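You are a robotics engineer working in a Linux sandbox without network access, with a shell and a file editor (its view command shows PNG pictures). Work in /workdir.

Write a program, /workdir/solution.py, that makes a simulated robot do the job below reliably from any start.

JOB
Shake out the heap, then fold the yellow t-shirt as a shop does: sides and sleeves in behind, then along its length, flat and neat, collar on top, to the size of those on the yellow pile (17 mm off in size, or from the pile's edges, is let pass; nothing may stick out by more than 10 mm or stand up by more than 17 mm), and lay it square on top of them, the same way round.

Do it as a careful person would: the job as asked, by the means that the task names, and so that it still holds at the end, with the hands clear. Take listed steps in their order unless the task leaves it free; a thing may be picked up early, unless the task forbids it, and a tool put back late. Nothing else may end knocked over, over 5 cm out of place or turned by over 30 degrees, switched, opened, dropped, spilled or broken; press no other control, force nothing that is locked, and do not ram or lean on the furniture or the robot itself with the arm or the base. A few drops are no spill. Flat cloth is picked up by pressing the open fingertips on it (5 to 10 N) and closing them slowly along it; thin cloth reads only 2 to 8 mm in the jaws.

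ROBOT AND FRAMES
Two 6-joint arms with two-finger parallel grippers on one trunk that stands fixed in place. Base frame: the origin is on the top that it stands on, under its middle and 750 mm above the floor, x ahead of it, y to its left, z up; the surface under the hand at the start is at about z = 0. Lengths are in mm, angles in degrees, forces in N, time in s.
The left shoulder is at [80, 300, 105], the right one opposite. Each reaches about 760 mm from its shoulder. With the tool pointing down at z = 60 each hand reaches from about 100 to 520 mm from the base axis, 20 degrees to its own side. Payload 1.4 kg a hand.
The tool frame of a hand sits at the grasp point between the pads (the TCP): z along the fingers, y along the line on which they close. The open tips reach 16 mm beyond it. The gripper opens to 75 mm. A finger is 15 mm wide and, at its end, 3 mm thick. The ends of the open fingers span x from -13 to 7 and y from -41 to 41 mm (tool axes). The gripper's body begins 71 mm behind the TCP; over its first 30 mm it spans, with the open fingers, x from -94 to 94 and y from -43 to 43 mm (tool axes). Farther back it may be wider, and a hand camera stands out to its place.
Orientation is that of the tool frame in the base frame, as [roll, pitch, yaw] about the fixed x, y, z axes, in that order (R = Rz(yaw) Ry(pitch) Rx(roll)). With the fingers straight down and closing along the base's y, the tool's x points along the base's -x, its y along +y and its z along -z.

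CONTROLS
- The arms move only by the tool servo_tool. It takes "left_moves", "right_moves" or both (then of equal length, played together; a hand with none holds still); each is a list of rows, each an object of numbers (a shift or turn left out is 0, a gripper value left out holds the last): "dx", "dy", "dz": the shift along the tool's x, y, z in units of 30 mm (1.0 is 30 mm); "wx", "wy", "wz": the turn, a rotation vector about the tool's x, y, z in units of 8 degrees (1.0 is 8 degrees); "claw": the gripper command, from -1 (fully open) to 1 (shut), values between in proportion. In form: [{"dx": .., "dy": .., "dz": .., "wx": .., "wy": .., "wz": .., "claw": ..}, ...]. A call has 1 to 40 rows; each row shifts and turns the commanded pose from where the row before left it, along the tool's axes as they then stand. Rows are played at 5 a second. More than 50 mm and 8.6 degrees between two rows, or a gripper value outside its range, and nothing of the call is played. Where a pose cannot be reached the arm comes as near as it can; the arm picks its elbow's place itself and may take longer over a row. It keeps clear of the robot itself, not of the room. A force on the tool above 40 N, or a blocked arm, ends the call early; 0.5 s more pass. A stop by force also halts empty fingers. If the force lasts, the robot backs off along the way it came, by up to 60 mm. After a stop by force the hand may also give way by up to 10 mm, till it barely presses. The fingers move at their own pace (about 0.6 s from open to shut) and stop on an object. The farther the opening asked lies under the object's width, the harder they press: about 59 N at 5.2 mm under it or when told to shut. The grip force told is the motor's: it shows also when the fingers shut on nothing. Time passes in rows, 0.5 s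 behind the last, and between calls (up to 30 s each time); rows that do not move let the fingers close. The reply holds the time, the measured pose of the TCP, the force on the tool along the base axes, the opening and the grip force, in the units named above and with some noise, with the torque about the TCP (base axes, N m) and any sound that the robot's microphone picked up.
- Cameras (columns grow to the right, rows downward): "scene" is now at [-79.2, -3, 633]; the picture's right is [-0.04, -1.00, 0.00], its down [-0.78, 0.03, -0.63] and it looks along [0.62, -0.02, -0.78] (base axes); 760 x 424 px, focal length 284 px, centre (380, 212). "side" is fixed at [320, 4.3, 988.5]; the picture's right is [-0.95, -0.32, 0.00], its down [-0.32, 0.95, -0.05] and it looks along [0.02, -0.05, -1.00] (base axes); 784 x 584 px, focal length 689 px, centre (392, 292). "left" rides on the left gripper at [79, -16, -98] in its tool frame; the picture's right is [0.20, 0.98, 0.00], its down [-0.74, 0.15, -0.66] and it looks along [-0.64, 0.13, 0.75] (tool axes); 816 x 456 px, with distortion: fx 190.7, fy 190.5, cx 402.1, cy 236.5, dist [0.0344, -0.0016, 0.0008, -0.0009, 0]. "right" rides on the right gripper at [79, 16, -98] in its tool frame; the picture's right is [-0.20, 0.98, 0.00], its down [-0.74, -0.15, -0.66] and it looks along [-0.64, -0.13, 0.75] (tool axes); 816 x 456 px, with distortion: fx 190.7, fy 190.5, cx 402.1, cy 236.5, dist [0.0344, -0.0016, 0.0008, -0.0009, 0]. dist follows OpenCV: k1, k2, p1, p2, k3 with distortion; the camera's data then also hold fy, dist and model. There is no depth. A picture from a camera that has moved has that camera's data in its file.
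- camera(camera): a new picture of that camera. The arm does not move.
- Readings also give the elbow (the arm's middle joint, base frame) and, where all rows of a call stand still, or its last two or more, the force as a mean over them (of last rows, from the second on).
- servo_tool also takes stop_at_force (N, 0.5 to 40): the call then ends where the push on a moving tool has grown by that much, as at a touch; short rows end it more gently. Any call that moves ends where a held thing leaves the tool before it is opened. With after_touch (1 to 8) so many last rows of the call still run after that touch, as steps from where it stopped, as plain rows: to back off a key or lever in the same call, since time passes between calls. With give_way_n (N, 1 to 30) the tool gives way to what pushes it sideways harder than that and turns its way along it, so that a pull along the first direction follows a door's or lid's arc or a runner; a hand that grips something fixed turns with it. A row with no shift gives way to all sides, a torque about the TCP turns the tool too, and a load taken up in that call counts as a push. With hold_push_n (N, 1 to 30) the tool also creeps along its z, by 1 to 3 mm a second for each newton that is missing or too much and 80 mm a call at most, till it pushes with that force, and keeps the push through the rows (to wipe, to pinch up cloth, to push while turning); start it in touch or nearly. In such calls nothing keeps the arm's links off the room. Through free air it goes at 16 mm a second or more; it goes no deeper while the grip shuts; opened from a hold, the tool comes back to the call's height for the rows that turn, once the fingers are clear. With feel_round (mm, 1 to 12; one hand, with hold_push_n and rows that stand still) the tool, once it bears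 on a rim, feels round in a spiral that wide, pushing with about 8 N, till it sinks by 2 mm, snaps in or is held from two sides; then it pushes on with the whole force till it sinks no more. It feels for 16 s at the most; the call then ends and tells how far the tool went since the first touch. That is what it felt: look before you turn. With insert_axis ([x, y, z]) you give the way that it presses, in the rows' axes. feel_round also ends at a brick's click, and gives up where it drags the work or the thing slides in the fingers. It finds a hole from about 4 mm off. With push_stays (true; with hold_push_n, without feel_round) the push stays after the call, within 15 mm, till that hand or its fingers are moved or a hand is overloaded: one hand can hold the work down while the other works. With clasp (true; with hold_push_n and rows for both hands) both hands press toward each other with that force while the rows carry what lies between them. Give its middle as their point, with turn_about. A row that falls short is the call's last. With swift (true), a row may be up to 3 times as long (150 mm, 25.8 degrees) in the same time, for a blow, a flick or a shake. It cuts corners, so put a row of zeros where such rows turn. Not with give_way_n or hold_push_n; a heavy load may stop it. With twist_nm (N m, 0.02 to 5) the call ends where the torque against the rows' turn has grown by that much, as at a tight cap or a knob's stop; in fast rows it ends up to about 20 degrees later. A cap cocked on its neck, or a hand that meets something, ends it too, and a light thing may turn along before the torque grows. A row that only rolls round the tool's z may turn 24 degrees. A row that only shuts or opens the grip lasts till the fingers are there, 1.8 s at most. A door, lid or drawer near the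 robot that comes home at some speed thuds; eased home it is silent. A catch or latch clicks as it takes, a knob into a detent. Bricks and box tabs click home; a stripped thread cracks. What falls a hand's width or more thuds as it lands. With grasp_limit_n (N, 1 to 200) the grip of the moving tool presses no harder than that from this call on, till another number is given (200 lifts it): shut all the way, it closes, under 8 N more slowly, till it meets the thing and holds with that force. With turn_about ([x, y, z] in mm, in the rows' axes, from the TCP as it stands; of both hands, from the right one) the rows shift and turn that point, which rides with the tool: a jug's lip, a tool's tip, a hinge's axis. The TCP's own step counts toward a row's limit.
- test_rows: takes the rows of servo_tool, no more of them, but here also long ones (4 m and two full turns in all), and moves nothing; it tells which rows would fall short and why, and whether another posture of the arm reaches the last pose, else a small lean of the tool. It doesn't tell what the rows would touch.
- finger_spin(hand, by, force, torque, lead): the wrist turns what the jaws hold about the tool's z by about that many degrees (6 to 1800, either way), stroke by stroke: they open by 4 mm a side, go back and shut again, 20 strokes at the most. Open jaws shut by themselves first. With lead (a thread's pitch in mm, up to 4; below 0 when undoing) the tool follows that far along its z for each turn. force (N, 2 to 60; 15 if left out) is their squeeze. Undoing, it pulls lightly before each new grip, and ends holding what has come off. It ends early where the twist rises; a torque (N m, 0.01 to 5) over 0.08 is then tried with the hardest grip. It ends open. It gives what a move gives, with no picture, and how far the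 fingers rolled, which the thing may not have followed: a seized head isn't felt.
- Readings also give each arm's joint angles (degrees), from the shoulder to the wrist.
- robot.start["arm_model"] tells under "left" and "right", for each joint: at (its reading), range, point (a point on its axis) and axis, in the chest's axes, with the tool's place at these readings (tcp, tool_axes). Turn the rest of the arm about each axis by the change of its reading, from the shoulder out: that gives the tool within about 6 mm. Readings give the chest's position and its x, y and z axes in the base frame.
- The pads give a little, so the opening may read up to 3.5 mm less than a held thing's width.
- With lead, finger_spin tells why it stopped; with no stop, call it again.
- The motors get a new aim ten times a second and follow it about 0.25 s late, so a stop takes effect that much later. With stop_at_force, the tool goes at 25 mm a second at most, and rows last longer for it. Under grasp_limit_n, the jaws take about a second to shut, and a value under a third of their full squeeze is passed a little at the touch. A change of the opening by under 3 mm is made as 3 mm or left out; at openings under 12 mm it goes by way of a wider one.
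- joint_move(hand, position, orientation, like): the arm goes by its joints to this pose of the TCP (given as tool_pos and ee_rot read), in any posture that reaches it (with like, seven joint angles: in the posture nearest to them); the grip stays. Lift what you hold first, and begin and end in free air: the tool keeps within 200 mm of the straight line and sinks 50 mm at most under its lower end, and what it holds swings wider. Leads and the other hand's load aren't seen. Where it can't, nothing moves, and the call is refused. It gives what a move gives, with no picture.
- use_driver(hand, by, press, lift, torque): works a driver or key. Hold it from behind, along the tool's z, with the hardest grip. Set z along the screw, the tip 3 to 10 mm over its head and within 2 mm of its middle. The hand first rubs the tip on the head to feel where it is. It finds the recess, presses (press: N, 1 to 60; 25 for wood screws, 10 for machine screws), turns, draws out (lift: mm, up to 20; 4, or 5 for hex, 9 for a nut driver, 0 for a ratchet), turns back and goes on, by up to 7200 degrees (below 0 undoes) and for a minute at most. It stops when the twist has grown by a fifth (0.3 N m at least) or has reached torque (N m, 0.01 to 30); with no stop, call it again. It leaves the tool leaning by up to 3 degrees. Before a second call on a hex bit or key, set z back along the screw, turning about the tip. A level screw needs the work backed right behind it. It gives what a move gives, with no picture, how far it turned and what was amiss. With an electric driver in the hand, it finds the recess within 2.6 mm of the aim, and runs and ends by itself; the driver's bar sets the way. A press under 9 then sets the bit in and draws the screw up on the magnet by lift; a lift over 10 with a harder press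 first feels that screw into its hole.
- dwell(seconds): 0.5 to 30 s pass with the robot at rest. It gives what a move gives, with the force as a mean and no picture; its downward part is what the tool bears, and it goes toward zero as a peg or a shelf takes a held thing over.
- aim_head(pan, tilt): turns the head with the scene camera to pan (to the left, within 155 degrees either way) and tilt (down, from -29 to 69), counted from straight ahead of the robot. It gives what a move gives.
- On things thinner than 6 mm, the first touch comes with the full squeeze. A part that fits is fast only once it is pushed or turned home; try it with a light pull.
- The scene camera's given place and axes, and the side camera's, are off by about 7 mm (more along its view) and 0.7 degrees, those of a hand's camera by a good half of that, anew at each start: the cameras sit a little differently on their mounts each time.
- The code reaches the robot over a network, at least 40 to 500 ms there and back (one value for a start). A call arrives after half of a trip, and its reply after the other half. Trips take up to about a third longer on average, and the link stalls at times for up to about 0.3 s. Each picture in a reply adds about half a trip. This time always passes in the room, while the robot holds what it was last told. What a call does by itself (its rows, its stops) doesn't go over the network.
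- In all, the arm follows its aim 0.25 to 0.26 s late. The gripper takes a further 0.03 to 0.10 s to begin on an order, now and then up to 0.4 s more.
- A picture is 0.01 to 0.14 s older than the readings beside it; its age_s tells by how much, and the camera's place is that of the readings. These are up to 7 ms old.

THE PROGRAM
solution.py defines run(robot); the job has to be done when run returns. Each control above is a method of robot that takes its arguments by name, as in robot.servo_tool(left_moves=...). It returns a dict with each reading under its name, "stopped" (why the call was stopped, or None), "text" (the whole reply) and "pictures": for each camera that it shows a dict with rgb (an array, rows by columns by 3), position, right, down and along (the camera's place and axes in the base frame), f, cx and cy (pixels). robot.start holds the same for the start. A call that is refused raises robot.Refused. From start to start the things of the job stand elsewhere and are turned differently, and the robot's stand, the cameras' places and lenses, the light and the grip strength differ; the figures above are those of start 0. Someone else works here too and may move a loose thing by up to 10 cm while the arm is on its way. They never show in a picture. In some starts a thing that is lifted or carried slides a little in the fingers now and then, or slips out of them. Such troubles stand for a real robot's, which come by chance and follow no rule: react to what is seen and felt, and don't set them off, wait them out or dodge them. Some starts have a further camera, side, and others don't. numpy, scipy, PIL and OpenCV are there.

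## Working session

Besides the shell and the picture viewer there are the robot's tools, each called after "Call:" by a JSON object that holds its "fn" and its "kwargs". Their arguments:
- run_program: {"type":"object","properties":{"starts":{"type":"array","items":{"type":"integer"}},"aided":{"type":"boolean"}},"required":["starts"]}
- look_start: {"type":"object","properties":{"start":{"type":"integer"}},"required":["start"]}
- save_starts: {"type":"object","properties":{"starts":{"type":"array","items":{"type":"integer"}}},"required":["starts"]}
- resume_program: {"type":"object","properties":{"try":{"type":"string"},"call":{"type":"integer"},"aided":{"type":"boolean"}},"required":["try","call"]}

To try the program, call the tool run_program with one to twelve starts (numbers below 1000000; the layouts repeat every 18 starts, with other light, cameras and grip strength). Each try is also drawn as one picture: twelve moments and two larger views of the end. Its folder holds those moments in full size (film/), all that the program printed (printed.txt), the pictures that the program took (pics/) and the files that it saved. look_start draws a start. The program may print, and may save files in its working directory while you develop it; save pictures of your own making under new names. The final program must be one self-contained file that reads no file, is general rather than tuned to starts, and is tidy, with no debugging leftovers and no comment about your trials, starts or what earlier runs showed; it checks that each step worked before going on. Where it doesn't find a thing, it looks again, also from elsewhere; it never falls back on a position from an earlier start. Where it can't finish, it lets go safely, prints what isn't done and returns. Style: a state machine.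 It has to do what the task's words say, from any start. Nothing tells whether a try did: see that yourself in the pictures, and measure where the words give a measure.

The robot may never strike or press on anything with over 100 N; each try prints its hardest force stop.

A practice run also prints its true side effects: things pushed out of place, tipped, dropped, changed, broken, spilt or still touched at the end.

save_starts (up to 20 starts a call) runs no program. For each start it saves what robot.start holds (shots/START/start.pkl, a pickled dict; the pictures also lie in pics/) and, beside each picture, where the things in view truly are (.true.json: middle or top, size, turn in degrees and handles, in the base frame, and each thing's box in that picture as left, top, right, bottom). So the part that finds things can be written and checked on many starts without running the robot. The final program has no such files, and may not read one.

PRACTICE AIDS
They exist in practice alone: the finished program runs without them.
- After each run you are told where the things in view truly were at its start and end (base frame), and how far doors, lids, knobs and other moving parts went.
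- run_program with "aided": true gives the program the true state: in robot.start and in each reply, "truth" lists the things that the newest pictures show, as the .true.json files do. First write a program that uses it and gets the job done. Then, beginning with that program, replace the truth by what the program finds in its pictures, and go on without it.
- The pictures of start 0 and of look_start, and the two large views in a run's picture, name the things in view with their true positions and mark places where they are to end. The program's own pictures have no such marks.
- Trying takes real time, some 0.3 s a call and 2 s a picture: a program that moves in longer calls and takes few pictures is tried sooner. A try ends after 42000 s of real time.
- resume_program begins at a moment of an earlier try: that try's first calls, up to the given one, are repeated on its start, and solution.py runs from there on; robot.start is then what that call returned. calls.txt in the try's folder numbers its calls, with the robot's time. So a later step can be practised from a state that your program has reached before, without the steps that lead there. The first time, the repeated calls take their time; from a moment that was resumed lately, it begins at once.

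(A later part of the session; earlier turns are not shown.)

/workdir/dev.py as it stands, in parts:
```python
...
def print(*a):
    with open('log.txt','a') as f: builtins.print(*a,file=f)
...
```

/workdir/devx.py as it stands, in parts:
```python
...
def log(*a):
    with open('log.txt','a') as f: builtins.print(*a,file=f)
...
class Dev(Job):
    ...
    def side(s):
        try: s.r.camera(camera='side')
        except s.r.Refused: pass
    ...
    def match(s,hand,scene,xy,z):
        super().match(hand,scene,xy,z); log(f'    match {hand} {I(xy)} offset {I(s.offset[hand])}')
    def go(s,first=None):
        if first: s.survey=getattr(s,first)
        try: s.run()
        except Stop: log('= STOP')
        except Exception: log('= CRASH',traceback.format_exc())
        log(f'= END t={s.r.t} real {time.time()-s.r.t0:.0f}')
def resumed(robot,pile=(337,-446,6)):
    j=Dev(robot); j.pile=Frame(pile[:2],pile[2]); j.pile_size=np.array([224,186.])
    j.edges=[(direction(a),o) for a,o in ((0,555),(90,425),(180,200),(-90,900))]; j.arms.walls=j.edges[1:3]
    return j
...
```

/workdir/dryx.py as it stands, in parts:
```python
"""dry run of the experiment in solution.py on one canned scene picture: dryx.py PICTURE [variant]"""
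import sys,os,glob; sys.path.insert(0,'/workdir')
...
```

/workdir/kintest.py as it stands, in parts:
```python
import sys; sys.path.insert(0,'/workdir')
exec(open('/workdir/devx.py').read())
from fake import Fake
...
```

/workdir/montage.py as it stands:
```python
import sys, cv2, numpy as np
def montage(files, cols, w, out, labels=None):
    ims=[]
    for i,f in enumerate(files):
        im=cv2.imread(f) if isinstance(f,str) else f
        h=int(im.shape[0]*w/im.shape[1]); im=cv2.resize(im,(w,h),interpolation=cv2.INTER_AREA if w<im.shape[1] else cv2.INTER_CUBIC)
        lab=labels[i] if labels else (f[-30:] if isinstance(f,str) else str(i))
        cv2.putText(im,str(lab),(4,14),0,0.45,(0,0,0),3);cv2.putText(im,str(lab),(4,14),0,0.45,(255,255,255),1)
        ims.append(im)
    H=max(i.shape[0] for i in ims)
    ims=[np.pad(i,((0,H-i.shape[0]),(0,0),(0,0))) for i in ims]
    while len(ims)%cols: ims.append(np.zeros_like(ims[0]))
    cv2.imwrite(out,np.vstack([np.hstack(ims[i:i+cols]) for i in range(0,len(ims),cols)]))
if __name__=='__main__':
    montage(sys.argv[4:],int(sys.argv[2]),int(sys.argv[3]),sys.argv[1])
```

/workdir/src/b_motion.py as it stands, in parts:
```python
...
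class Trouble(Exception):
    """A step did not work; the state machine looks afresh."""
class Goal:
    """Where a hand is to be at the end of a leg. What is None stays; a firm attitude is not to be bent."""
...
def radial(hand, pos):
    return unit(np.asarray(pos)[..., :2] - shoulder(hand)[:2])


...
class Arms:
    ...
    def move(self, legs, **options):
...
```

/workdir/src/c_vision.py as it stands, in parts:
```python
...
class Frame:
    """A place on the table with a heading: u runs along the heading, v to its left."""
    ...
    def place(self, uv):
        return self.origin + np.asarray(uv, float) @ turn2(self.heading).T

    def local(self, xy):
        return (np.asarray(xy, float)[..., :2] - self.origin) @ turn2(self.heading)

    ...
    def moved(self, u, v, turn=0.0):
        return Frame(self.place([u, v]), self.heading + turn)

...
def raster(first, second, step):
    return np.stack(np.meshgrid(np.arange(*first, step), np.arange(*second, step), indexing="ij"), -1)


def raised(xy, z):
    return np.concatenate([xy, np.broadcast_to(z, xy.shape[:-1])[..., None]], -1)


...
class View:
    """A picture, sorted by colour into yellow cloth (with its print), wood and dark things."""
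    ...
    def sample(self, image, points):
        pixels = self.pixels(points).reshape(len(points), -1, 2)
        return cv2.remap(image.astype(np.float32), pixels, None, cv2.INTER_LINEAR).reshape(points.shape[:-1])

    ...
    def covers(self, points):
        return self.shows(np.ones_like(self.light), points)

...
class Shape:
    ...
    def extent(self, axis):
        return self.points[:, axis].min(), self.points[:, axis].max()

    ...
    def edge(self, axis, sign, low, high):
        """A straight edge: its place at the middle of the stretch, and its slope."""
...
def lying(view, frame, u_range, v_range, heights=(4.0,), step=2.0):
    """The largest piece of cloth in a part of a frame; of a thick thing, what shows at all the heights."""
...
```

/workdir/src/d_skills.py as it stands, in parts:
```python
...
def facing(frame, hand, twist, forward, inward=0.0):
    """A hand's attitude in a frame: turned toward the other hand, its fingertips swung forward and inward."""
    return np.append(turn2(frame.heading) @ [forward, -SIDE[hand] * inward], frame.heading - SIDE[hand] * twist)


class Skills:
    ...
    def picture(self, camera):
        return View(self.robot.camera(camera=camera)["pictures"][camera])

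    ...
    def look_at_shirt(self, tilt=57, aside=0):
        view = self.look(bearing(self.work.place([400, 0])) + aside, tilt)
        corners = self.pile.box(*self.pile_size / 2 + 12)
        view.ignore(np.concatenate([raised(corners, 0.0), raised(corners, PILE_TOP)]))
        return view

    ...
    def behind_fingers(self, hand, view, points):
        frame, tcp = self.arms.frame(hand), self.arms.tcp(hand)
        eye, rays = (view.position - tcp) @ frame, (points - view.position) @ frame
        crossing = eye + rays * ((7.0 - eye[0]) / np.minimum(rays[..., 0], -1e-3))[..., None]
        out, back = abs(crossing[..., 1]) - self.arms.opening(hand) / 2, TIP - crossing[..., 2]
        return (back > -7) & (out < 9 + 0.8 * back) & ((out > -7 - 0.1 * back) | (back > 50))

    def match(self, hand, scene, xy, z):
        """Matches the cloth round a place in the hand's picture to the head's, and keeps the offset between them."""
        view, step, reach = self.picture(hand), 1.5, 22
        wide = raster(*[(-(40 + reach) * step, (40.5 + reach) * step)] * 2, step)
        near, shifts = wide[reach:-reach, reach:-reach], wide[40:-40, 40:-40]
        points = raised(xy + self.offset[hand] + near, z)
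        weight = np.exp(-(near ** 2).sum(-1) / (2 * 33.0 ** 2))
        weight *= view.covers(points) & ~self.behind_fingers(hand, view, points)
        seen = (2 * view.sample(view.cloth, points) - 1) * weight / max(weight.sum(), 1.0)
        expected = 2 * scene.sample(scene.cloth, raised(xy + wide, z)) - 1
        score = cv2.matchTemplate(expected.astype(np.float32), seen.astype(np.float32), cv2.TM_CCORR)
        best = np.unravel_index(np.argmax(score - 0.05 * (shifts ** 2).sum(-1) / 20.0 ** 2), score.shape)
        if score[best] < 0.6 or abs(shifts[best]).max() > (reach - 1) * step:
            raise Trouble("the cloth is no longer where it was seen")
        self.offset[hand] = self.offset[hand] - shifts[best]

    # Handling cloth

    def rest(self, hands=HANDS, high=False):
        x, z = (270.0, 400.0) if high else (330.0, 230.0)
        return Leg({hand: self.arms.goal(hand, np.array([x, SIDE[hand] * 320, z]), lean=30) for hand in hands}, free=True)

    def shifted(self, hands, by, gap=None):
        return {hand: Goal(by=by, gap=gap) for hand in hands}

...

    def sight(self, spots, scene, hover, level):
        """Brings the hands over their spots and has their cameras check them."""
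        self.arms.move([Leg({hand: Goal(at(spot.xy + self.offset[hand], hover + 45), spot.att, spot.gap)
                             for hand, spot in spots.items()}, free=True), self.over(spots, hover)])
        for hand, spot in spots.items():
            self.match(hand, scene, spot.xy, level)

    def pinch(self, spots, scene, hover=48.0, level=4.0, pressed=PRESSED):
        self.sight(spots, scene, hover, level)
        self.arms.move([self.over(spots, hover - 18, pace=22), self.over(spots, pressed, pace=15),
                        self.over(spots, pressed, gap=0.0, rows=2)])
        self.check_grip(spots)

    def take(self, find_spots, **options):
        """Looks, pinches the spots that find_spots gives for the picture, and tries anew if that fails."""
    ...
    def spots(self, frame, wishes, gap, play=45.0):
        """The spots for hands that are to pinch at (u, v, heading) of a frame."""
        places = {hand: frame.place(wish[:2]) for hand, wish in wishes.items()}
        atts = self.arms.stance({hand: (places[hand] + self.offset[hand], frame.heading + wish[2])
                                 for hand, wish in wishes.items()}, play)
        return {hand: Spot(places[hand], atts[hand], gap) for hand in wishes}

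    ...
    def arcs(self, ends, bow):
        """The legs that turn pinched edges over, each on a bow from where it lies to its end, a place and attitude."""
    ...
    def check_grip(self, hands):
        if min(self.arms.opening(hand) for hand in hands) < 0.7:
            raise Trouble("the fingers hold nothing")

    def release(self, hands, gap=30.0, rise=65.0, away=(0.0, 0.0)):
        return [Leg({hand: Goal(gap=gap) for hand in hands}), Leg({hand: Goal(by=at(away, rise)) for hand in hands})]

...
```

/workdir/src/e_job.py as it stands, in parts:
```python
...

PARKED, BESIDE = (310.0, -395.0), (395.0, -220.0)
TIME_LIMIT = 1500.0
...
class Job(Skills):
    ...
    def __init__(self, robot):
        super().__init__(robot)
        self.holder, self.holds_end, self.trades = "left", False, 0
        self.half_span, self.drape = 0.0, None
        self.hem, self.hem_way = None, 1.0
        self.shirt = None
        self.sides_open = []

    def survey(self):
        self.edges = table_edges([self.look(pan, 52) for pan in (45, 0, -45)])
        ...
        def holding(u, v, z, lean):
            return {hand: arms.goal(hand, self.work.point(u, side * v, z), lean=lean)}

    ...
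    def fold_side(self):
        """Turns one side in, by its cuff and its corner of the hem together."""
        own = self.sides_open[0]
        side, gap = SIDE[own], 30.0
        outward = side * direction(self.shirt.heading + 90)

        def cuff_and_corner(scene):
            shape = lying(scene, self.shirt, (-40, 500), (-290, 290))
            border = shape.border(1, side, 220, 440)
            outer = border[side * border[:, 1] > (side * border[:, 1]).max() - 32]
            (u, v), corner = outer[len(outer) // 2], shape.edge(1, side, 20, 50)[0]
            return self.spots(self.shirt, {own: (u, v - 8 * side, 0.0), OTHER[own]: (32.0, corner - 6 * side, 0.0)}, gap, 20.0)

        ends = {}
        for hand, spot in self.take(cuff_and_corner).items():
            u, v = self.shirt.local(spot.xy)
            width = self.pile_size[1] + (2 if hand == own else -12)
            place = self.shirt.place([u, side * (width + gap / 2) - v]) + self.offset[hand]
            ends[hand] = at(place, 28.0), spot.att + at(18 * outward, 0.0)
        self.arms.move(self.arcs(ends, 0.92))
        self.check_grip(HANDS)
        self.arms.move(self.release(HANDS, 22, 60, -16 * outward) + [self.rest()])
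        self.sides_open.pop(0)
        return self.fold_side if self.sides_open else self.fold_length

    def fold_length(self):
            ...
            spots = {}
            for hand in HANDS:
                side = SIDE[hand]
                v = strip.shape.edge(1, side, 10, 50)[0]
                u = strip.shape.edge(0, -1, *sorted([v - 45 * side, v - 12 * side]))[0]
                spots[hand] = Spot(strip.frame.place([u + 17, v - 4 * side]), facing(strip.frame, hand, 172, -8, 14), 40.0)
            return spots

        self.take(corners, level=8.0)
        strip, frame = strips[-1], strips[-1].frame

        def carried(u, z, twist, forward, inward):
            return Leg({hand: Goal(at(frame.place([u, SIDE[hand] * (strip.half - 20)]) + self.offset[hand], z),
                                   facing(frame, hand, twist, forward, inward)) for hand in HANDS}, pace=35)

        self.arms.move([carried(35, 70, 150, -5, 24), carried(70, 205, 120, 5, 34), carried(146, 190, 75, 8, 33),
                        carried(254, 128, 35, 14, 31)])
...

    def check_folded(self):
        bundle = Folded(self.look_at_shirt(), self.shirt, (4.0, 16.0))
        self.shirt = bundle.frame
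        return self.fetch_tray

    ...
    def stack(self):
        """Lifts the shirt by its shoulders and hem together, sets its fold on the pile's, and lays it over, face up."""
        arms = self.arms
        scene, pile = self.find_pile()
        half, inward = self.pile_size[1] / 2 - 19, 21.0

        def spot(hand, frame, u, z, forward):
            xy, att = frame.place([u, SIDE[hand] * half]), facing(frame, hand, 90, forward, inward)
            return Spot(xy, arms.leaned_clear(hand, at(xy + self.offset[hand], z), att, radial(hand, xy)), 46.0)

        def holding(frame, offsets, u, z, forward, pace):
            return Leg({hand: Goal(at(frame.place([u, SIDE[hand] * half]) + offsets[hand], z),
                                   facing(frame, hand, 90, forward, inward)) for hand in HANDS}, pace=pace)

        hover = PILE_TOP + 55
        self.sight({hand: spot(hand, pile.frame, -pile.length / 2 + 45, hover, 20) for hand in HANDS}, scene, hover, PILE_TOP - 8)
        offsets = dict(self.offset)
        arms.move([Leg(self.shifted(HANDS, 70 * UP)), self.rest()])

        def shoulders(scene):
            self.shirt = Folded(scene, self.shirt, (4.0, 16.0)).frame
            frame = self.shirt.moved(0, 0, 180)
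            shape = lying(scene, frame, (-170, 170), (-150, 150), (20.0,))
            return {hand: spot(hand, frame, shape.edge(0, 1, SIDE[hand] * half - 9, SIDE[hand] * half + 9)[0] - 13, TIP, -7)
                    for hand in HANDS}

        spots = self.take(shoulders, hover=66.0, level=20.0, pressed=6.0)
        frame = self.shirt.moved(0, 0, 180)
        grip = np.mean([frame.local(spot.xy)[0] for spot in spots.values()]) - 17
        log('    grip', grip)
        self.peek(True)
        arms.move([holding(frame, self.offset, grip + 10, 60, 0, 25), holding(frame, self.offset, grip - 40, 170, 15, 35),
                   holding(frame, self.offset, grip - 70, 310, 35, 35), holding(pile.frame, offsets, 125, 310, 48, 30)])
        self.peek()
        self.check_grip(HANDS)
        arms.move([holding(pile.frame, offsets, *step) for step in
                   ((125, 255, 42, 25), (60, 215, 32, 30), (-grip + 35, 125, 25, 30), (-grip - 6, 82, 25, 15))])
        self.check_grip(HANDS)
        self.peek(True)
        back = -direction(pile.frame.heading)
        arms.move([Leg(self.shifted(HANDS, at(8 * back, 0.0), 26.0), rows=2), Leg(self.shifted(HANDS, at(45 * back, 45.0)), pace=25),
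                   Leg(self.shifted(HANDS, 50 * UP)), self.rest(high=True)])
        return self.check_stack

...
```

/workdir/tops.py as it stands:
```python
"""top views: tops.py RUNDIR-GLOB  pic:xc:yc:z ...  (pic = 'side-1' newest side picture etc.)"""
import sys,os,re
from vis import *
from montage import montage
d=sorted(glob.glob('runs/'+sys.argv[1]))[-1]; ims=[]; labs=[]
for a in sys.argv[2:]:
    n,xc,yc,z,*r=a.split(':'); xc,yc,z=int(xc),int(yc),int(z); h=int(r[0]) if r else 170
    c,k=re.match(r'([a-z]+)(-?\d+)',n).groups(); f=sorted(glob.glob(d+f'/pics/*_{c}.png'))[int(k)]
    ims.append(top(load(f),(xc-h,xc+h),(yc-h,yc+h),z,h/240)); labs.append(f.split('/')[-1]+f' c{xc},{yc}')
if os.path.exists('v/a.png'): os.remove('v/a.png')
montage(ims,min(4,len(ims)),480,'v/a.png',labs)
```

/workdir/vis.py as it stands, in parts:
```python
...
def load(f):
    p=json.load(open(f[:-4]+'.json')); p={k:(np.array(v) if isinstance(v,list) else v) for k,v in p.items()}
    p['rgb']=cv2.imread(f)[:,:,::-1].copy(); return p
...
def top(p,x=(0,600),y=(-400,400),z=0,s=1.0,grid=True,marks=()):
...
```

```bash
cd /workdir && cut -c1-200 runs/037_start26/log.txt | grep -v "aim_head\|camera scene\|camera left\|camera right"; ls runs/037_start26/pics | tail -32 | grep png | tr '\n' ' '; python tops.py '037*' side-7:400:20:20 side-6:400:20:20 side-5:400:20:20 side-1:400:-200:55
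```

```text
= fold_length t=0 #0
 #1 [1s t=] camera side  [[127,-36,16],[144,54,26],[450,-8,12],[459,48,30]] n[556,22,2] open 0.54 top 31.0
 #4 [6s t=144.3]    | l25 [132,75,47] e[4,-2,-1] a[-9,-10,-169] F[0,0,1] g40.3/0 | r25 [139,-91,50] e[-3,0,2] a[-9,14,175] F[-3,-2,-1] g41.6/0
    match left [146, 79] offset [-20, 6]
    match right [151, -93] offset [-13, 6]
 #7 [57s t=151.4]    | l5 [138,68,21] e[11,-18,20] a[-7,-14,-169] F[-2,3,16] g3.2/56 | r5 [143,-72,20] e[4,14,19] a[-9,14,175] F[-2,-3,12] g3.2/11
 #8 [95s t=156.2]    | l20 [365,84,129] e[3,0,1] a[12,-27,-32] F[-3,1,-1] g2.9/57 | r20 [371,-59,128] e[-5,-1,0] a[20,38,38] F[-1,-1,0] g2.6/9
 #9 [96s t=] camera side  [[402,-25,105],[391,75,90],[408,-4,11],[418,54,28]] n[517,25,2] open 0.32 top 129.0
 #11 [109s t=158.0]    | l4 [395,85,84] e[2,-2,4] a[17,-17,-5] F[1,-1,3] g2.9/56 | r4 [404,-58,84] e[-3,-2,4] a[15,19,11] F[-2,-2,1] g2.6/9
 #12 [110s t=] camera side  [[435,-41,44],[413,94,29],[408,-4,11],[420,57,23]] n[517,25,2] open 0.33 top 80.0
 #16 [125s t=159.9]    | l3 [430,88,44] e[0,0,2] a[17,-13,3] F[-1,1,-1] g2.9/56 | r3 [440,-56,47] e[-4,-2,5] a[15,15,3] F[-2,-2,1] g2.6/9
 #17 [136s t=162.7]    | l10 [333,318,229] e[3,-2,-1] a[30,2,4] F[0,-1,-3] g25.9/0 | r10 [328,-318,231] e[-2,2,1] a[30,-2,-4] F[2,1,0] g25.6/0
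= check_folded t=162.7 #17
 #18 [136s t=] camera side  [[453,-38,11],[421,98,18],[411,-5,10],[428,53,21]] n[517,25,2] open 0.32 top 43.0
= fetch_tray t=162.7 #19
 #20 [138s t=164.5]    | l4 [272,317,400] e[2,-3,0] a[57,5,5] F[0,1,-4] g25.9/0 | r4 [268,-318,401] e[-2,2,1] a[57,-5,-5] F[0,1,-4] g25.6/0
 #23 [141s t=169.2]    | r11 [337,-571,68] e[-1,-1,2] a[13,17,6] F[3,-4,1] g22.7/0
 #25 [142s t=170.8]    | r4 [337,-566,31] e[0,-1,6] a[11,17,6] F[1,0,0] g22.7/0
 #26 [143s t=171.8]    | r2 [334,-560,27] e[-2,-1,2] a[11,17,6] F[3,-5,0] g7.0/1
 #27 [147s t=175.2]    | r14 [386,-335,25] e[5,-9,-1] a[0,16,0] F[1,-2,-1] g5.4/28
 #28 [148s t=176.9]    | r5 [380,-347,154] e[-2,-1,4] a[8,16,0] F[-6,2,-3] g16.3/0
= fetch_tray t=176.9 #28
 #29 [149s t=179.2]    | l7 [272,317,400] e[2,-3,0] a[57,5,5] F[0,0,-1] g25.9/0 | r7 [268,-318,404] e[-2,2,4] a[57,-5,-5] F[2,2,4] g16.3/0
= stack t=180.5 #31
 #32 [151s t=181.6]    | l1 [272,317,400] e[2,-3,0] a[57,5,5] F[0,0,-1] g25.9/0 | r1 [267,-318,404] e[-3,2,4] a[57,-5,-5] F[0,0,0] g16.3/0
 #35 [157s t=190.3]    | l28 [314,-161,100] e[3,-1,-1] a[22,-19,-86] F[0,-1,1] g44.8/0 | r28 [327,-307,105] e[-3,1,4] a[13,23,94] F[1,0,1] g46.7/0
    match left [331, -166] offset [0, 16]
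    match right [343, -314] offset [-6, 6]
 #38 [160s t=194.4]    | l15 [333,320,228] e[3,0,-2] a[30,2,4] F[-2,0,-4] g44.8/0 | r15 [326,-317,231] e[-4,3,1] a[30,-2,-4] F[-1,0,-2] g46.7/0
 #41 [164s t=199.5]    | l14 [493,102,70] e[4,-1,4] a[-3,-23,-90] F[5,-1,2] g44.8/0 | r14 [477,-55,73] e[-2,0,7] a[-3,24,90] F[4,1,2] g46.7/0
    match left [489, 86] offset [2, 21]
    match right [484, -62] offset [5, -2]
 #44 [227s t=207.1]    | l7 [495,103,20] e[5,-4,14] a[-7,-21,-90] F[1,0,5] g2.9/56 | r7 [485,-62,21] e[-4,2,15] a[-7,21,90] F[-2,-1,4] g4.2/11
    grip 69.99999999999999
 #45 [229s t=] camera side  [[470,-43,9],[439,99,17],[428,-5,9],[444,53,21]] n[514,19,15] open 0.3 top 42.0
 #49 [281s t=212.9]    | l22 [522,-134,308] e[0,1,-2] a[68,-34,-86] F[-2,3,-1] g2.6/56 | r22 [523,-292,312] e[-5,0,2] a[41,25,102] F[0,0,-2] g4.2/11
 #50 [283s t=] camera side  [[372,-92,32],[480,-36,20],[509,-207,207],[468,-256,211]] n[550,-211,304] open 0.27 top 332.0
 #52 [318s t=217.0]    | l15 [327,-151,81] e[5,-1,-1] a[27,-19,-86] F[3,-7,2] g2.6/56 | r15 [328,-307,85] e[1,1,3] a[18,23,102] F[2,0,1] g4.2/10
 #53 [320s t=] camera side  [[356,-103,43],[479,-38,21],[396,-212,57],[389,-256,46]] n[351,-221,90] open 0.33 top 98.0
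 #57 [341s t=222.9]    | l23 [272,321,400] e[2,1,0] a[57,5,5] F[0,-2,4] g25.6/0 | r23 [267,-318,403] e[-3,2,3] a[57,-5,-5] F[0,0,-1] g26.2/0
= check_stack t=222.9 #57
 #58 [342s t=] camera side  [[358,-101,41],[479,-38,21],[397,-212,56],[389,-256,47]] n[306,-219,47] open 0.36 top 92.0
= return_tray t=224.5 #60
= STOP
= END t=224.5 real 343
130_right.png 134_scene.png 136_left.png 137_right.png 140_side.png 141_scene.png 142_left.png 143_right.png 145_side.png 146_scene.png 148_side.png 149_scene.png 150_left.png 151_right.png 153_side.png 155_scene.png 
```

View /workdir/v/a.png

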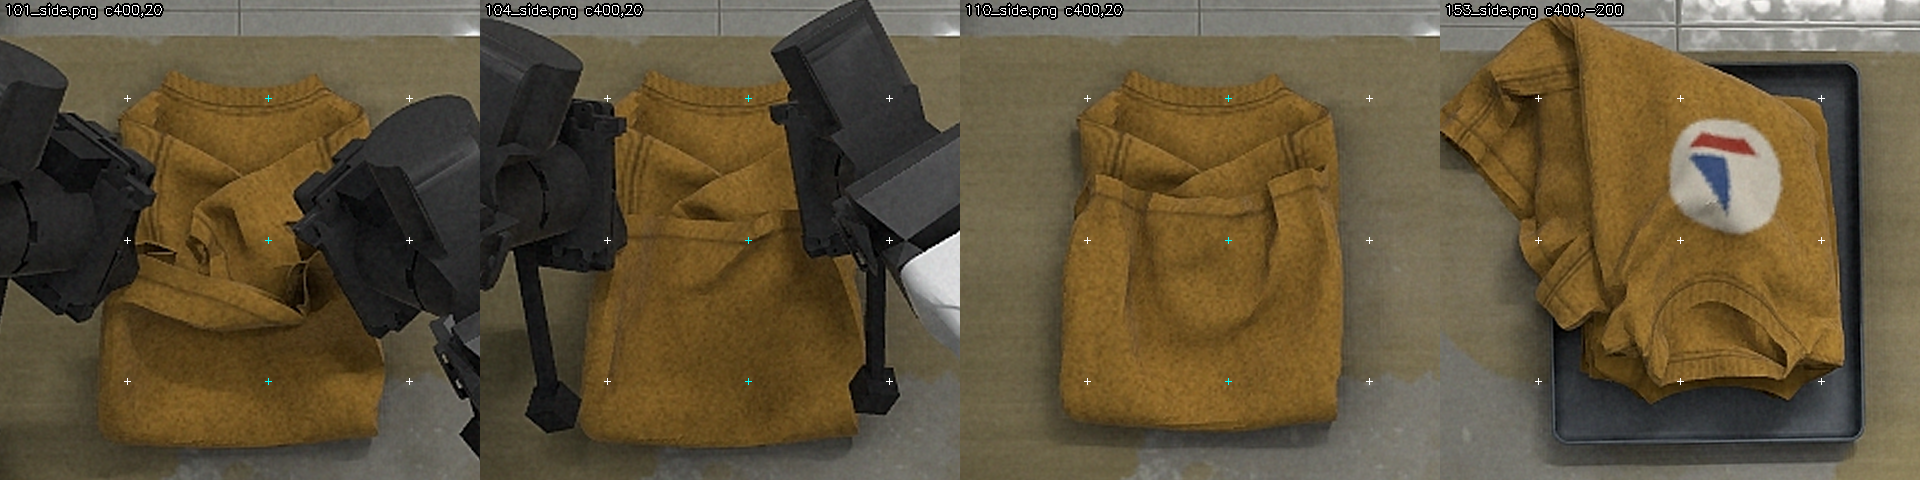

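```bash
cd /workdir && ls runs/037_start26/pics | grep png | tr '\n' ' ' && python tops.py '037*' scene-12:430:20:10 scene-11:430:20:10 left-4:430:20:10 right-4:430:20:10 2>&1 | tail -3
```

```text
092_side.png 094_scene.png 096_left.png 097_right.png 101_side.png 102_scene.png 104_side.png 105_scene.png 106_left.png 107_right.png 110_side.png 111_scene.png 114_scene.png 116_right.png 124_scene.png 127_scene.png 129_left.png 130_right.png 134_scene.png 136_left.png 137_right.png 140_side.png 141_scene.png 142_left.png 143_right.png 145_side.png 146_scene.png 148_side.png 149_scene.png 150_left.png 151_right.png 153_side.png 155_scene.png 
```

```bash
cd /workdir && python - <<'E'
import os,glob
from vis import *
from montage import montage
d='runs/037_start26/pics/'
ims=[top(load(d+n+'.png'),(260,600),(-150,190),10,170/240) for n in ('102_scene','105_scene','106_left','107_right')]
if os.path.exists('v/a.png'): os.remove('v/a.png')
montage(ims,4,400,'v/a.png',['102','105','106l','107r'])
E
```

```text
(no output)
```

View /workdir/v/a.png

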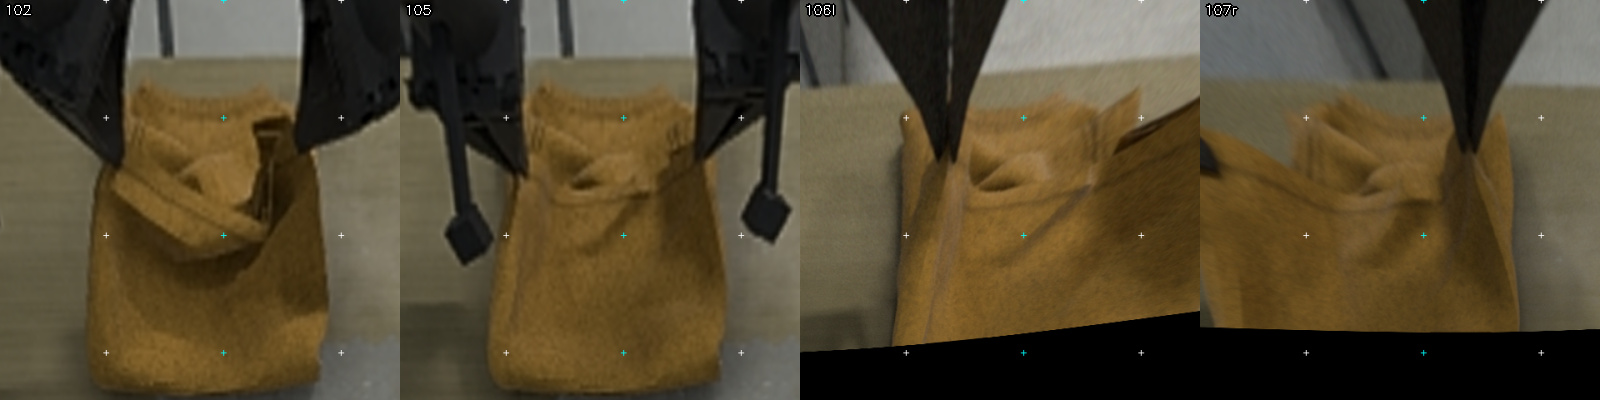

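```bash
cd /workdir && python - <<'E'
import os,glob,cv2
from vis import *
from montage import montage
d='runs/037_start26/pics/'
ims=[load(d+n+'.png')['rgb'][60:400,200:620] for n in ('136_left','142_left','143_right','150_left')]
ims+=[load(d+'141_scene.png')['rgb'][90:260,275:485], load(d+'146_scene.png')['rgb'][0:260,340:660], load(d+'149_scene.png')['rgb'][90:260,380:590], load(d+'155_scene.png')['rgb'][130:260,300:460]]
if os.path.exists('v/a.png'): os.remove('v/a.png')
montage(ims,4,420,'v/a.png',['136l','142l','143r','150l','141','146','149','155'])
E
```

```text
(no output)
```

View /workdir/v/a.png

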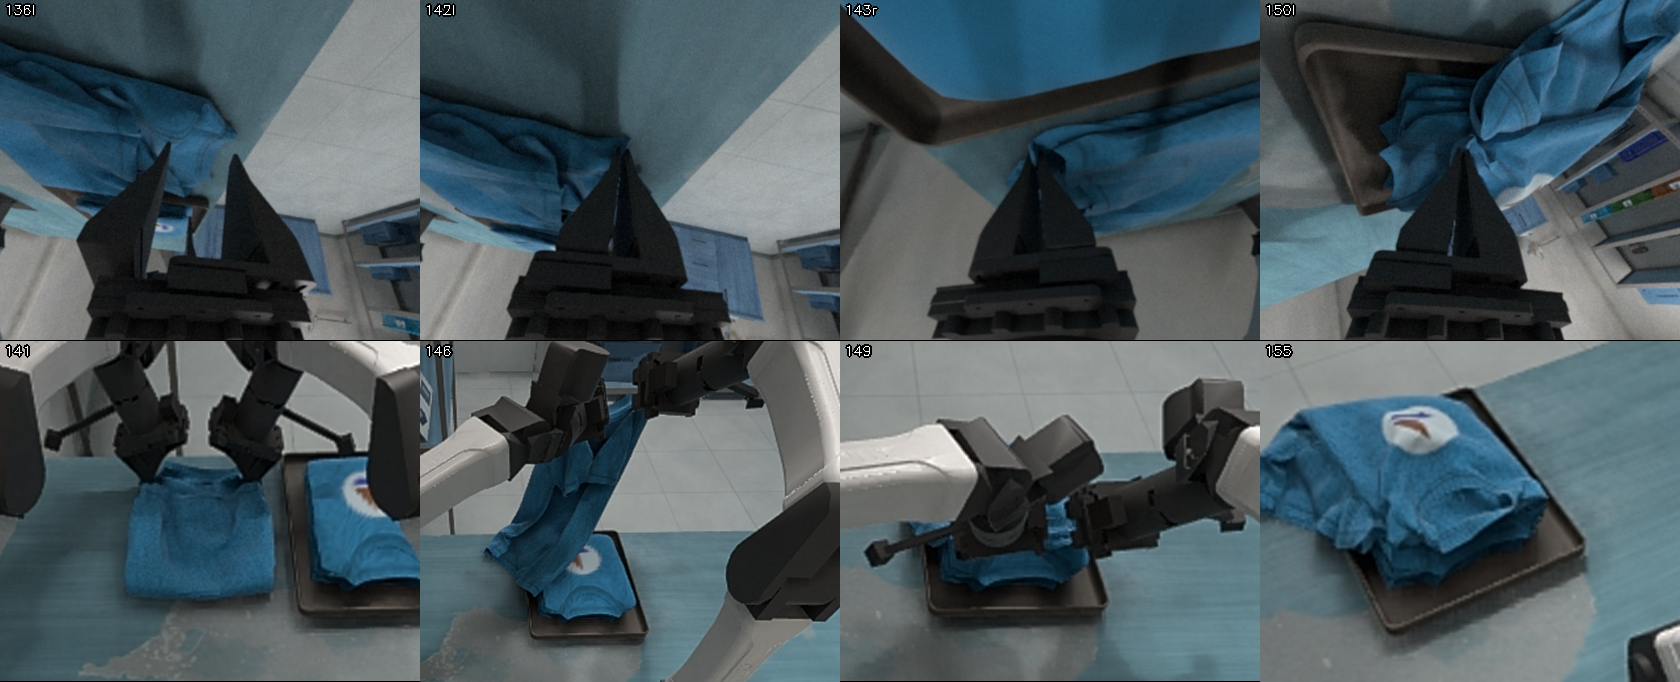

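```bash
cd /workdir && for r in 031 032 033 034 035; do echo "== $r"; grep -h "match\|^= " runs/${r}_*/log.txt | cut -c1-70 | tr '\n' ';' | sed 's/  */ /g'; echo; done; python - <<'E'
import os,glob,cv2
exec(open('/workdir/devx.py').read())
from vis import load
d='/workdir/runs/037_start26/pics/'
for n in ('102_scene','105_scene','111_scene','106_left','107_right'):
    v=View(load(d+n+'.png')); f=Frame((135,0),2.5)
    s=lying(v,f,(100,480),(-120,120),(4.,))
    print(n,f.place([s.edge(0,1,-22,22)[0],0]),s.extent(0), s.edge(0,-1,-50,50))
E
```

```text
== 031
= check_spread t=0 #0;= fold_side t=95.0 #3; match left [441, 226] offset [-4, 6]; match right [170, 146] offset [-8, 6];= fold_side t=108.7 #10; match right [460, -213] offset [-10, 2]; match left [179, -141] offset [-18, -3];= fold_length t=127.5 #17; match left [146, 57] offset [-38, 6]; match right [147, -70] offset [-14, 6]; match left [143, 51] offset [-22, 8]; match right [150, -67] offset [-14, 6];= check_folded t=175.4 #31;= fetch_tray t=175.4 #33;= STOP;= END t=175.4 real 423;
== 032
= fold_length t=0 #0; match left [152, 66] offset [-16, 3]; match right [154, -79] offset [-10, 2];= check_folded t=145.8 #8;= fetch_tray t=145.8 #9;= fetch_tray t=160.2 #18;= stack t=163.7 #21;= TROUBLE Trouble no clear way for the arm | line ['sight', 'move'];= STOP;= END t=165.9 real 145;
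== 033
= check_spread t=0 #0;= fold_side t=95.0 #3; match left [440, 226] offset [-4, 8]; match right [169, 146] offset [-10, 6];= fold_side t=118.1 #10; match right [459, -218] offset [-11, 1]; match left [178, -139] offset [-18, -4];= fold_length t=137.0 #17; match left [148, 77] offset [-16, 3]; match right [153, -89] offset [-11, 1];= check_folded t=160.1 #29;= fetch_tray t=160.1 #31;= fetch_tray t=174.9 #40;= stack t=178.3 #43; match left [486, -152] offset [-6, 26]; match right [498, -303] offset [0, -6]; match left [359, 86] offset [-9, 9]; match right [363, -66] offset [-4, 4];= check_stack t=217.3 #59;= return_tray t=218.9 #62;= STOP;= END t=218.9 real 669;
== 034
= fold_length t=0 #0; match left [149, 77] offset [-16, 3]; match right [152, -90] offset [-10, 2];= check_folded t=156.4 #13;= fetch_tray t=156.4 #15;= fetch_tray t=170.8 #24;= stack t=174.4 #27; match left [492, -151] offset [-14, 27]; match right [501, -309] offset [-7, -4]; match left [379, 102] offset [-6, 14]; match right [365, -56] offset [-2, 0];= check_stack t=214.6 #43;= return_tray t=216.2 #46;= STOP;= END t=216.2 real 332;
== 035

102_scene [521.1  16.9] (np.float64(132.0), np.float64(400.0)) (133.0, 0.0)
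105_scene [521.   16.9] (np.float64(132.0), np.float64(400.0)) (133.0, 0.0)
111_scene [521.   16.9] (np.float64(142.0), np.float64(400.0)) (145.53846153846155, 0.038461538461538464)
106_left [516.5  16.7] (np.float64(178.0), np.float64(392.0)) (182.07692307692307, -0.07692307692307693)
107_right [510.   16.4] (np.float64(182.0), np.float64(398.0)) (184.07692307692307, 0.07692307692307693)
```

```bash
cd /workdir && python - <<'E'
s=open('src/d_skills.py').read()
a=s.index("    def match(self"); b=s.index("    # Handling cloth")
s=s[:a]+'''    def match(self, hand, scene, xy, heights):
        """Matches the cloth round a place in the hand's picture to the head's, and keeps the offset between them."""
        view, step, reach = self.picture(hand), 1.5, 22
        wide = raster(*[(-(40 + reach) * step, (40.5 + reach) * step)] * 2, step)
        near, shifts = wide[reach:-reach, reach:-reach], wide[40:-40, 40:-40]
        weight, seen, expected = np.exp(-(near ** 2).sum(-1) / (2 * 33.0 ** 2)), 1.0, 1.0
        for z in heights:
            points = raised(xy + self.offset[hand] + near, z)
            weight *= view.covers(points) & ~self.behind_fingers(hand, view, points)
            seen = np.minimum(seen, 2 * view.sample(view.cloth, points) - 1)
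            expected = np.minimum(expected, 2 * scene.sample(scene.cloth, raised(xy + wide, z)) - 1)
        seen = seen * weight / max(weight.sum(), 1.0)
        score = cv2.matchTemplate(expected.astype(np.float32), seen.astype(np.float32), cv2.TM_CCORR)
        best = np.unravel_index(np.argmax(score - 0.05 * (shifts ** 2).sum(-1) / 20.0 ** 2), score.shape)
        if score[best] < 0.6 or abs(shifts[best]).max() > (reach - 1) * step:
            raise Trouble("the cloth is no longer where it was seen")
        self.offset[hand] = self.offset[hand] - shifts[best]

'''+s[b:]
s=s.replace("def sight(self, spots, scene, hover, level):","def sight(self, spots, scene, hover, heights):").replace("self.match(hand, scene, spot.xy, level)","self.match(hand, scene, spot.xy, heights)")
s=s.replace("hover=48.0, level=4.0, pressed","hover=48.0, heights=(4.0,), pressed").replace("self.sight(spots, scene, hover, level)","self.sight(spots, scene, hover, heights)")
open('src/d_skills.py','w').write(s)

s=open('src/e_job.py').read()
s=s.replace("        self.sides_open = []\n","        self.sides_open = []\n        self.far_offset = dict(self.offset)\n")
s=s.replace("(2 if hand == own else -12)","(2 if hand == own else -24)")
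s=s.replace("        self.arms.move(self.arcs(ends, 0.92))","        self.far_offset[own] = self.offset[own]\n        self.arms.move(self.arcs(ends, 0.92))")
a=s.index("        self.take(corners, level=8.0)"); b=s.index("    def check_folded")
s=s[:a]+'''        spots = self.take(corners, heights=(4.0, 12.0))
        frame = strips[-1].frame
        half = np.mean([SIDE[hand] * frame.local(spot.xy)[1] for hand, spot in spots.items()]) - 8
        stubs = {hand: frame.local(self.arms.tcp(hand)[:2] - self.offset[hand] - spot.xy + frame.origin)[0]
                 for hand, spot in spots.items()}

        def carried(u, z, twist, forward, inward):
            return Leg({hand: Goal(at(frame.place([u - stubs[hand], SIDE[hand] * half]) + self.offset[hand], z),
                                   facing(frame, hand, twist, forward, inward)) for hand in HANDS}, pace=35)

        legs = [carried(40, 70, 150, -5, 24), carried(70, 240, 120, 5, 34)]
        self.offset = dict(self.far_offset)
        self.arms.move(legs + [carried(140, 195, 75, 8, 33), carried(222, 132, 35, 14, 31)])
        self.side()
        neck = lying(self.look_at_shirt(), frame, (60, 470), (-30, 30)).edge(0, 1, -22, 22)[0]
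        end = neck - 12
        log('    neck', neck, stubs, half)
        self.arms.move([carried(end - 45, 92, 14, 16, 21), carried(end - 7, 58, 0, 16, 16), carried(end, 42, 0, 16, 14)])
        self.check_grip(HANDS)
        self.arms.move(self.release(HANDS, 26, 60) + [self.rest()])
        self.shirt = frame.moved(neck + 10 - self.pile_size[0] / 2, 0, 180)
        return self.check_folded

'''+s[b:]
s=s.replace("(395.0, -220.0)","(350.0, -220.0)")
s=s.replace("scene, hover, PILE_TOP - 8)","scene, hover, (14.0, PILE_TOP - 6))")
s=s.replace("(-150, 150), (20.0,))","(-150, 150), (5.0, 18.0))").replace("level=20.0, pressed","heights=(5.0, 18.0), pressed")
s=s.replace("half, inward = self.pile_size[1] / 2 - 19, 21.0","half, inward = self.pile_size[1] / 2 - 15, 21.0")
s=s.replace("SIDE[hand] * half + 9)[0] - 13, TIP, -7)","SIDE[hand] * half + 9)[0] - 18, TIP, -7)").replace("radial(hand, xy)), 46.0)","radial(hand, xy)), 54.0)")
s=s.replace("for spot in spots.values()]) - 17","for spot in spots.values()]) - 4").replace("(-grip - 6, 82, 25, 15)","(-grip, 82, 25, 15)")
s=s.replace("holding(frame, self.offset, grip + 10, 60, 0, 25)","holding(frame, self.offset, grip, 60, 0, 25)")
open('src/e_job.py','w').write(s)
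open('solution.py','w').write('''exec(open('/workdir/devx.py').read())
@guarded
def run(robot):
    j=resumed(robot); j.max_troubles=1; j.stop_at='return_tray'
    j.hem=Frame((115,0)); j.hem_way=-1; j.go('check_spread')
''')
E
ls runs/033_start26/pics | grep scene | tr '\n' ' '
```

```text
070_scene.json 070_scene.png 071_scene.json 071_scene.png 080_scene.json 080_scene.png 090_scene.json 090_scene.png 097_scene.json 097_scene.png 099_scene.json 099_scene.png 103_scene.json 103_scene.png 106_scene.json 106_scene.png 116_scene.json 116_scene.png 119_scene.json 119_scene.png 125_scene.json 125_scene.png 137_scene.json 137_scene.png 
```

```bash
cd /workdir && python dryx.py '033*/pics/070_scene.png,033*/pics/071_scene.png,033*/pics/080_scene.png,033*/pics/090_scene.png,037*/pics/102_scene.png,037*/pics/111_scene.png,037*/pics/124_scene.png,037*/pics/124_scene.png,037*/pics/124_scene.png' 0 | grep -v ">>" | head -50
```

```text
= check_spread t=0 #0
= fold_side t=0 #3
= fold_side t=10.8 #8
= fold_length t=22.0 #13
   STRAIN 0.56
      right 5 7 [151, -93, 1, -9, 14, 175] slack 11 body 8
    neck 388.5 {'left': np.float64(-1.970000467542592e-14), 'right': np.float64(-9.694466911245986e-14)} 78.54545454545453
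= check_folded t=37.5 #22
= fetch_tray t=37.5 #24
= TROUBLE Trouble the tray's rim is not where it was seen | line ['slide_tray']
= STOP
= END t=41.1 real 1
```

Call:
{"fn": "resume_program", "kwargs": {"try": "030_start26", "call": 51, "aided": true}}

```text
start 26: the program ran to its end; ended at 234 s after 83 calls; force stops 2, the hardest at 40 N; side effects: rs tray was pushed out of place; picture: runs/038_start26/film.png
truly, at the start (base frame, mm): yellow t-shirt middle [366.0, -66.0, 33.0], its own corners (two of the hem, then the upper outer ends) [[378.0, -44.0, 1.0], [378.0, -96.0, 2.0], [414.0, -143.0, 1.0], [309.0, -27.0, 1.0]], the middle of its top edge [373.0, -91.0, 69.0], 18% lying open; folded yellow t-shirt middle [338.0, -446.0, 35.0], turned 96.0 degrees; folded yellow t-shirt middle [334.0, -445.0, 14.0], turned 95.0 degrees; stock tray middle [337.0, -443.0, 11.0], turned 96.0 degrees
truly, at the end (base frame, mm): yellow t-shirt middle [392.0, -208.0, 62.0], its own corners (two of the hem, then the upper outer ends) [[273.0, -296.0, 58.0], [309.0, -146.0, 54.0], [399.0, -234.0, 67.0], [390.0, -217.0, 50.0]], the middle of its top edge [334.0, -163.0, 81.0], 30% lying open; folded yellow t-shirt middle [356.0, -232.0, 35.0], turned 91.0 degrees; folded yellow t-shirt middle [355.0, -227.0, 14.0], turned 90.0 degrees; stock tray middle [356.0, -229.0, 11.0], turned 90.0 degrees
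```

```bash
cd /workdir && cut -c1-230 runs/038_start26/log.txt | grep -v "aim_head\|camera scene\|camera left\|camera right" | sed -n '/fold_length/,$p'; ls runs/038_start26/pics | grep png | tr '\n' ' '
```

```text
= fold_length t=127.0 #17
 #18 [165s t=] camera side  [[127,-33,19],[142,34,28],[458,1,15],[457,44,27]] n[554,23,2] open 0.53 top 31.0
 #20 [169s t=133.3]    | l25 [127,68,50] e[0,-2,2] a[-9,-10,-169] F[2,-2,0] g39.7/0 | r25 [135,-90,47] e[-1,-1,-1] a[-9,14,175] F[0,-1,1] g40.6/0
    match left [145, 74] offset [-15, 6]
    match right [148, -91] offset [-12, 9]
 #23 [174s t=134.9]   stopped in row 3 (right hand): the force on the tool passed its limit at 40 N (the readings are from after the stop); the commanded pose is now the measured one | l5 [128,80,23] e[-2,0,22] a[-7,-14,-169] F[-1
   >> stops so far: 1,the hardest at 40 N / stopped in row 3 (right hand): the force on the tool passed its limit at 40 N (the readings are from after the stop); the commanded pose is now the measured one
 #24 [184s t=140.6]    | l25 [330,319,229] e[0,-1,-1] a[25,2,4] F[2,-1,2] g29.8/0 | r25 [328,-320,230] e[-2,0,0] a[30,-2,-4] F[-2,1,-3] g30.4/0
   >> stops so far: 1,the hardest at 40 N
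 #26 [188s t=146.4]    | l24 [134,81,50] e[2,-2,2] a[-9,-9,-171] F[0,-2,3] g38.7/0 | r24 [136,-81,48] e[-1,-1,0] a[-8,14,173] F[0,0,0] g39.4/0
   >> stops so far: 1,the hardest at 40 N
    match left [147, 78] offset [-15, 6]
    match right [148, -89] offset [-10, 9]
 #29 [195s t=148.1]   stopped in row 3 (left hand): the force on the tool passed its limit at 40 N (the readings are from after the stop); the commanded pose is now the measured one | l5 [133,82,22] e[1,-1,22] a[-8,-14,-171] F[0,0
   >> stops so far: 2,the hardest at 40 N / stopped in row 3 (left hand): the force on the tool passed its limit at 40 N (the readings are from after the stop); the commanded pose is now the measured one
 #30 [205s t=153.8]    | l25 [330,320,229] e[0,0,-1] a[25,2,4] F[-1,-1,-2] g29.8/0 | r25 [330,-320,226] e[0,0,-4] a[30,-2,-4] F[1,0,1] g30.4/0
   >> stops so far: 2,the hardest at 40 N
 #32 [210s t=159.6]    | l24 [132,85,49] e[0,-1,1] a[-9,-9,-171] F[2,-2,0] g38.7/0 | r24 [138,-79,47] e[1,1,-1] a[-8,14,173] F[-1,-1,-1] g39.4/0
   >> stops so far: 2,the hardest at 40 N
    match left [147, 80] offset [-15, 6]
    match right [148, -89] offset [-10, 9]
 #35 [224s t=161.9]    | l5 [139,72,21] e[7,-14,20] a[-8,-14,-171] F[-2,3,16] g1.9/56 | r5 [146,-62,20] e[9,18,19] a[-8,14,173] F[-2,-3,13] g2.9/56
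   >> stops so far: 2,the hardest at 40 N
 #36 [271s t=166.9]    | l21 [340,84,132] e[1,0,0] a[11,-28,-34] F[-4,2,-1] g1.9/55 | r21 [334,-71,133] e[0,2,1] a[17,34,36] F[-1,0,1] g2.9/56
   >> stops so far: 2,the hardest at 40 N
 #37 [273s t=] camera side  [[370,-57,109],[363,90,71],[380,-4,14],[377,40,26]] n[480,19,2] open 0.33 top 136.0
    neck 351.6666666666667 {'left': np.float64(6.9263500901121215), 'right': np.float64(9.719481112189992)} 76.63636363636364
 #39 [296s t=169.0]    | l6 [456,86,44] e[-1,-1,2] a[16,-14,1] F[-7,2,-1] g1.9/56 | r6 [450,-64,44] e[-1,6,2] a[16,14,1] F[-7,-3,-1] g2.6/56
   >> stops so far: 2,the hardest at 40 N
 #40 [326s t=172.7]    | l10 [332,319,230] e[2,-1,0] a[30,2,4] F[-1,0,-3] g25.9/0 | r10 [334,-320,224] e[4,0,-6] a[30,-2,-4] F[3,1,2] g25.6/0
   >> stops so far: 2,the hardest at 40 N
= check_folded t=172.7 #40
 #41 [327s t=] camera side  [[475,-60,4],[418,93,24],[387,-6,11],[390,43,21]] n[482,17,2] open 0.29 top 51.0
= fetch_tray t=172.7 #42
 #43 [328s t=174.4]    | l4 [273,318,398] e[3,-2,-2] a[57,5,5] F[0,-1,-4] g25.9/0 | r4 [272,-322,394] e[2,-2,-6] a[57,-5,-5] F[0,2,-4] g25.6/0
   >> stops so far: 2,the hardest at 40 N
 #46 [331s t=179.1]    | r11 [340,-573,59] e[3,2,-7] a[13,17,5] F[-1,1,1] g22.7/0
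   >> stops so far: 2,the hardest at 40 N
 #48 [333s t=180.7]    | r4 [339,-564,23] e[2,2,-2] a[11,17,5] F[-2,2,2] g22.7/0
   >> stops so far: 2,the hardest at 40 N
 #49 [334s t=181.7]    | r2 [339,-560,22] e[3,1,-3] a[11,17,5] F[3,-5,2] g7.7/14
   >> stops so far: 2,the hardest at 40 N
 #50 [339s t=184.9]    | r13 [348,-344,21] e[11,-9,-5] a[0,16,0] F[2,-1,0] g6.4/25
   >> stops so far: 2,the hardest at 40 N
 #51 [341s t=186.5]    | r5 [339,-350,145] e[2,4,-5] a[8,16,0] F[4,-1,1] g16.3/0
   >> stops so far: 2,the hardest at 40 N
= fetch_tray t=186.5 #51
 #52 [342s t=188.6]    | l7 [271,318,399] e[1,-2,-1] a[57,5,5] F[0,0,1] g25.9/0 | r7 [272,-321,394] e[2,-1,-6] a[57,-5,-5] F[-1,0,-5] g16.3/0
   >> stops so far: 2,the hardest at 40 N
= stack t=189.9 #54
 #55 [344s t=190.9]    | l1 [271,318,399] e[1,-2,-1] a[57,5,5] F[0,0,-1] g25.9/0 | r1 [272,-321,395] e[2,-1,-5] a[57,-5,-5] F[0,0,-1] g16.3/0
   >> stops so far: 2,the hardest at 40 N
 #58 [348s t=196.6]    | l17 [284,-164,101] e[1,0,0] a[21,-20,-86] F[-1,6,-1] g53.8/0 | r17 [289,-322,96] e[2,2,-5] a[19,22,94] F[2,-1,2] g54.4/0
   >> stops so far: 2,the hardest at 40 N
    match left [289, -170] offset [-8, 9]
    match right [299, -325] offset [-10, 24]
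 #61 [353s t=200.9]    | l15 [331,318,231] e[1,-2,1] a[30,2,4] F[0,0,0] g53.8/0 | r15 [330,-320,225] e[0,0,-5] a[30,-2,-4] F[2,-1,3] g54.4/0
   >> stops so far: 2,the hardest at 40 N
 #64 [357s t=206.2]    | l15 [457,90,69] e[1,0,3] a[-8,-21,-91] F[-8,3,-1] g53.8/0 | r15 [460,-49,67] e[0,3,1] a[-2,24,89] F[-8,-4,-2] g54.4/0
   >> stops so far: 2,the hardest at 40 N
    match left [464, 81] offset [-2, 8]
    match right [471, -75] offset [0, 12]
 #67 [442s t=214.1]    | l7 [460,87,22] e[-3,-2,16] a[-8,-21,-91] F[0,0,6] g3.8/19 | r7 [466,-57,23] e[-5,6,17] a[-6,21,89] F[-2,-1,4] g3.2/56
   >> stops so far: 2,the hardest at 40 N
    grip 77.0
 #68 [444s t=] camera side  [[466,-60,12],[431,92,12],[396,-5,11],[400,45,20]] n[482,23,6] open 0.27 top 50.0
 #72 [506s t=219.8]    | l21 [474,-148,306] e[2,0,-4] a[65,-34,-86] F[3,-3,2] g3.8/19 | r21 [478,-290,302] e[-1,-1,-8] a[72,25,102] F[-2,1,0] g3.2/56
   >> stops so far: 2,the hardest at 40 N
 #73 [507s t=] camera side  [[484,-293,302],[486,-148,266],[515,-216,193],[472,-206,215]] n[512,-155,265] open 0.13 top 312.0
 #75 [549s t=224.6]    | l19 [276,-162,81] e[5,0,-1] a[26,-19,-86] F[1,-3,1] g3.8/20 | r19 [284,-300,79] e[6,2,-3] a[4,23,86] F[2,0,0] g3.2/56
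   >> stops so far: 2,the hardest at 40 N
 #76 [551s t=] camera side  [[286,-303,68],[308,-147,52],[398,-234,68],[390,-217,50]] n[330,-165,76] open 0.27 top 119.0
 #80 [600s t=231.9]    | l29 [271,318,399] e[1,-2,-1] a[57,5,5] F[0,0,-2] g26.2/0 | r29 [270,-321,396] e[0,-1,-4] a[57,-5,-5] F[0,1,-3] g25.9/0
   >> stops so far: 2,the hardest at 40 N
= check_stack t=231.9 #80
 #81 [601s t=] camera side  [[273,-296,58],[309,-146,54],[399,-234,67],[390,-217,50]] n[334,-163,81] open 0.3 top 115.0
= return_tray t=233.5 #83
= STOP
= END t=233.5 real 602
065_side.png 066_side.png 068_scene.png 069_scene.png 071_left.png 072_right.png 078_scene.png 080_right.png 081_left.png 087_side.png 088_scene.png 090_left.png 091_right.png 095_scene.png 097_left.png 098_right.png 102_scene.png 104_left.png 105_right.png 109_side.png 110_scene.png 113_side.png 114_scene.png 117_scene.png 119_right.png 127_scene.png 130_scene.png 132_left.png 133_right.png 137_scene.png 139_left.png 140_right.png 143_side.png 144_scene.png 145_left.png 146_right.png 148_side.png 149_scene.png 151_side.png 152_scene.png 153_left.png 154_right.png 156_side.png 158_scene.png 
```

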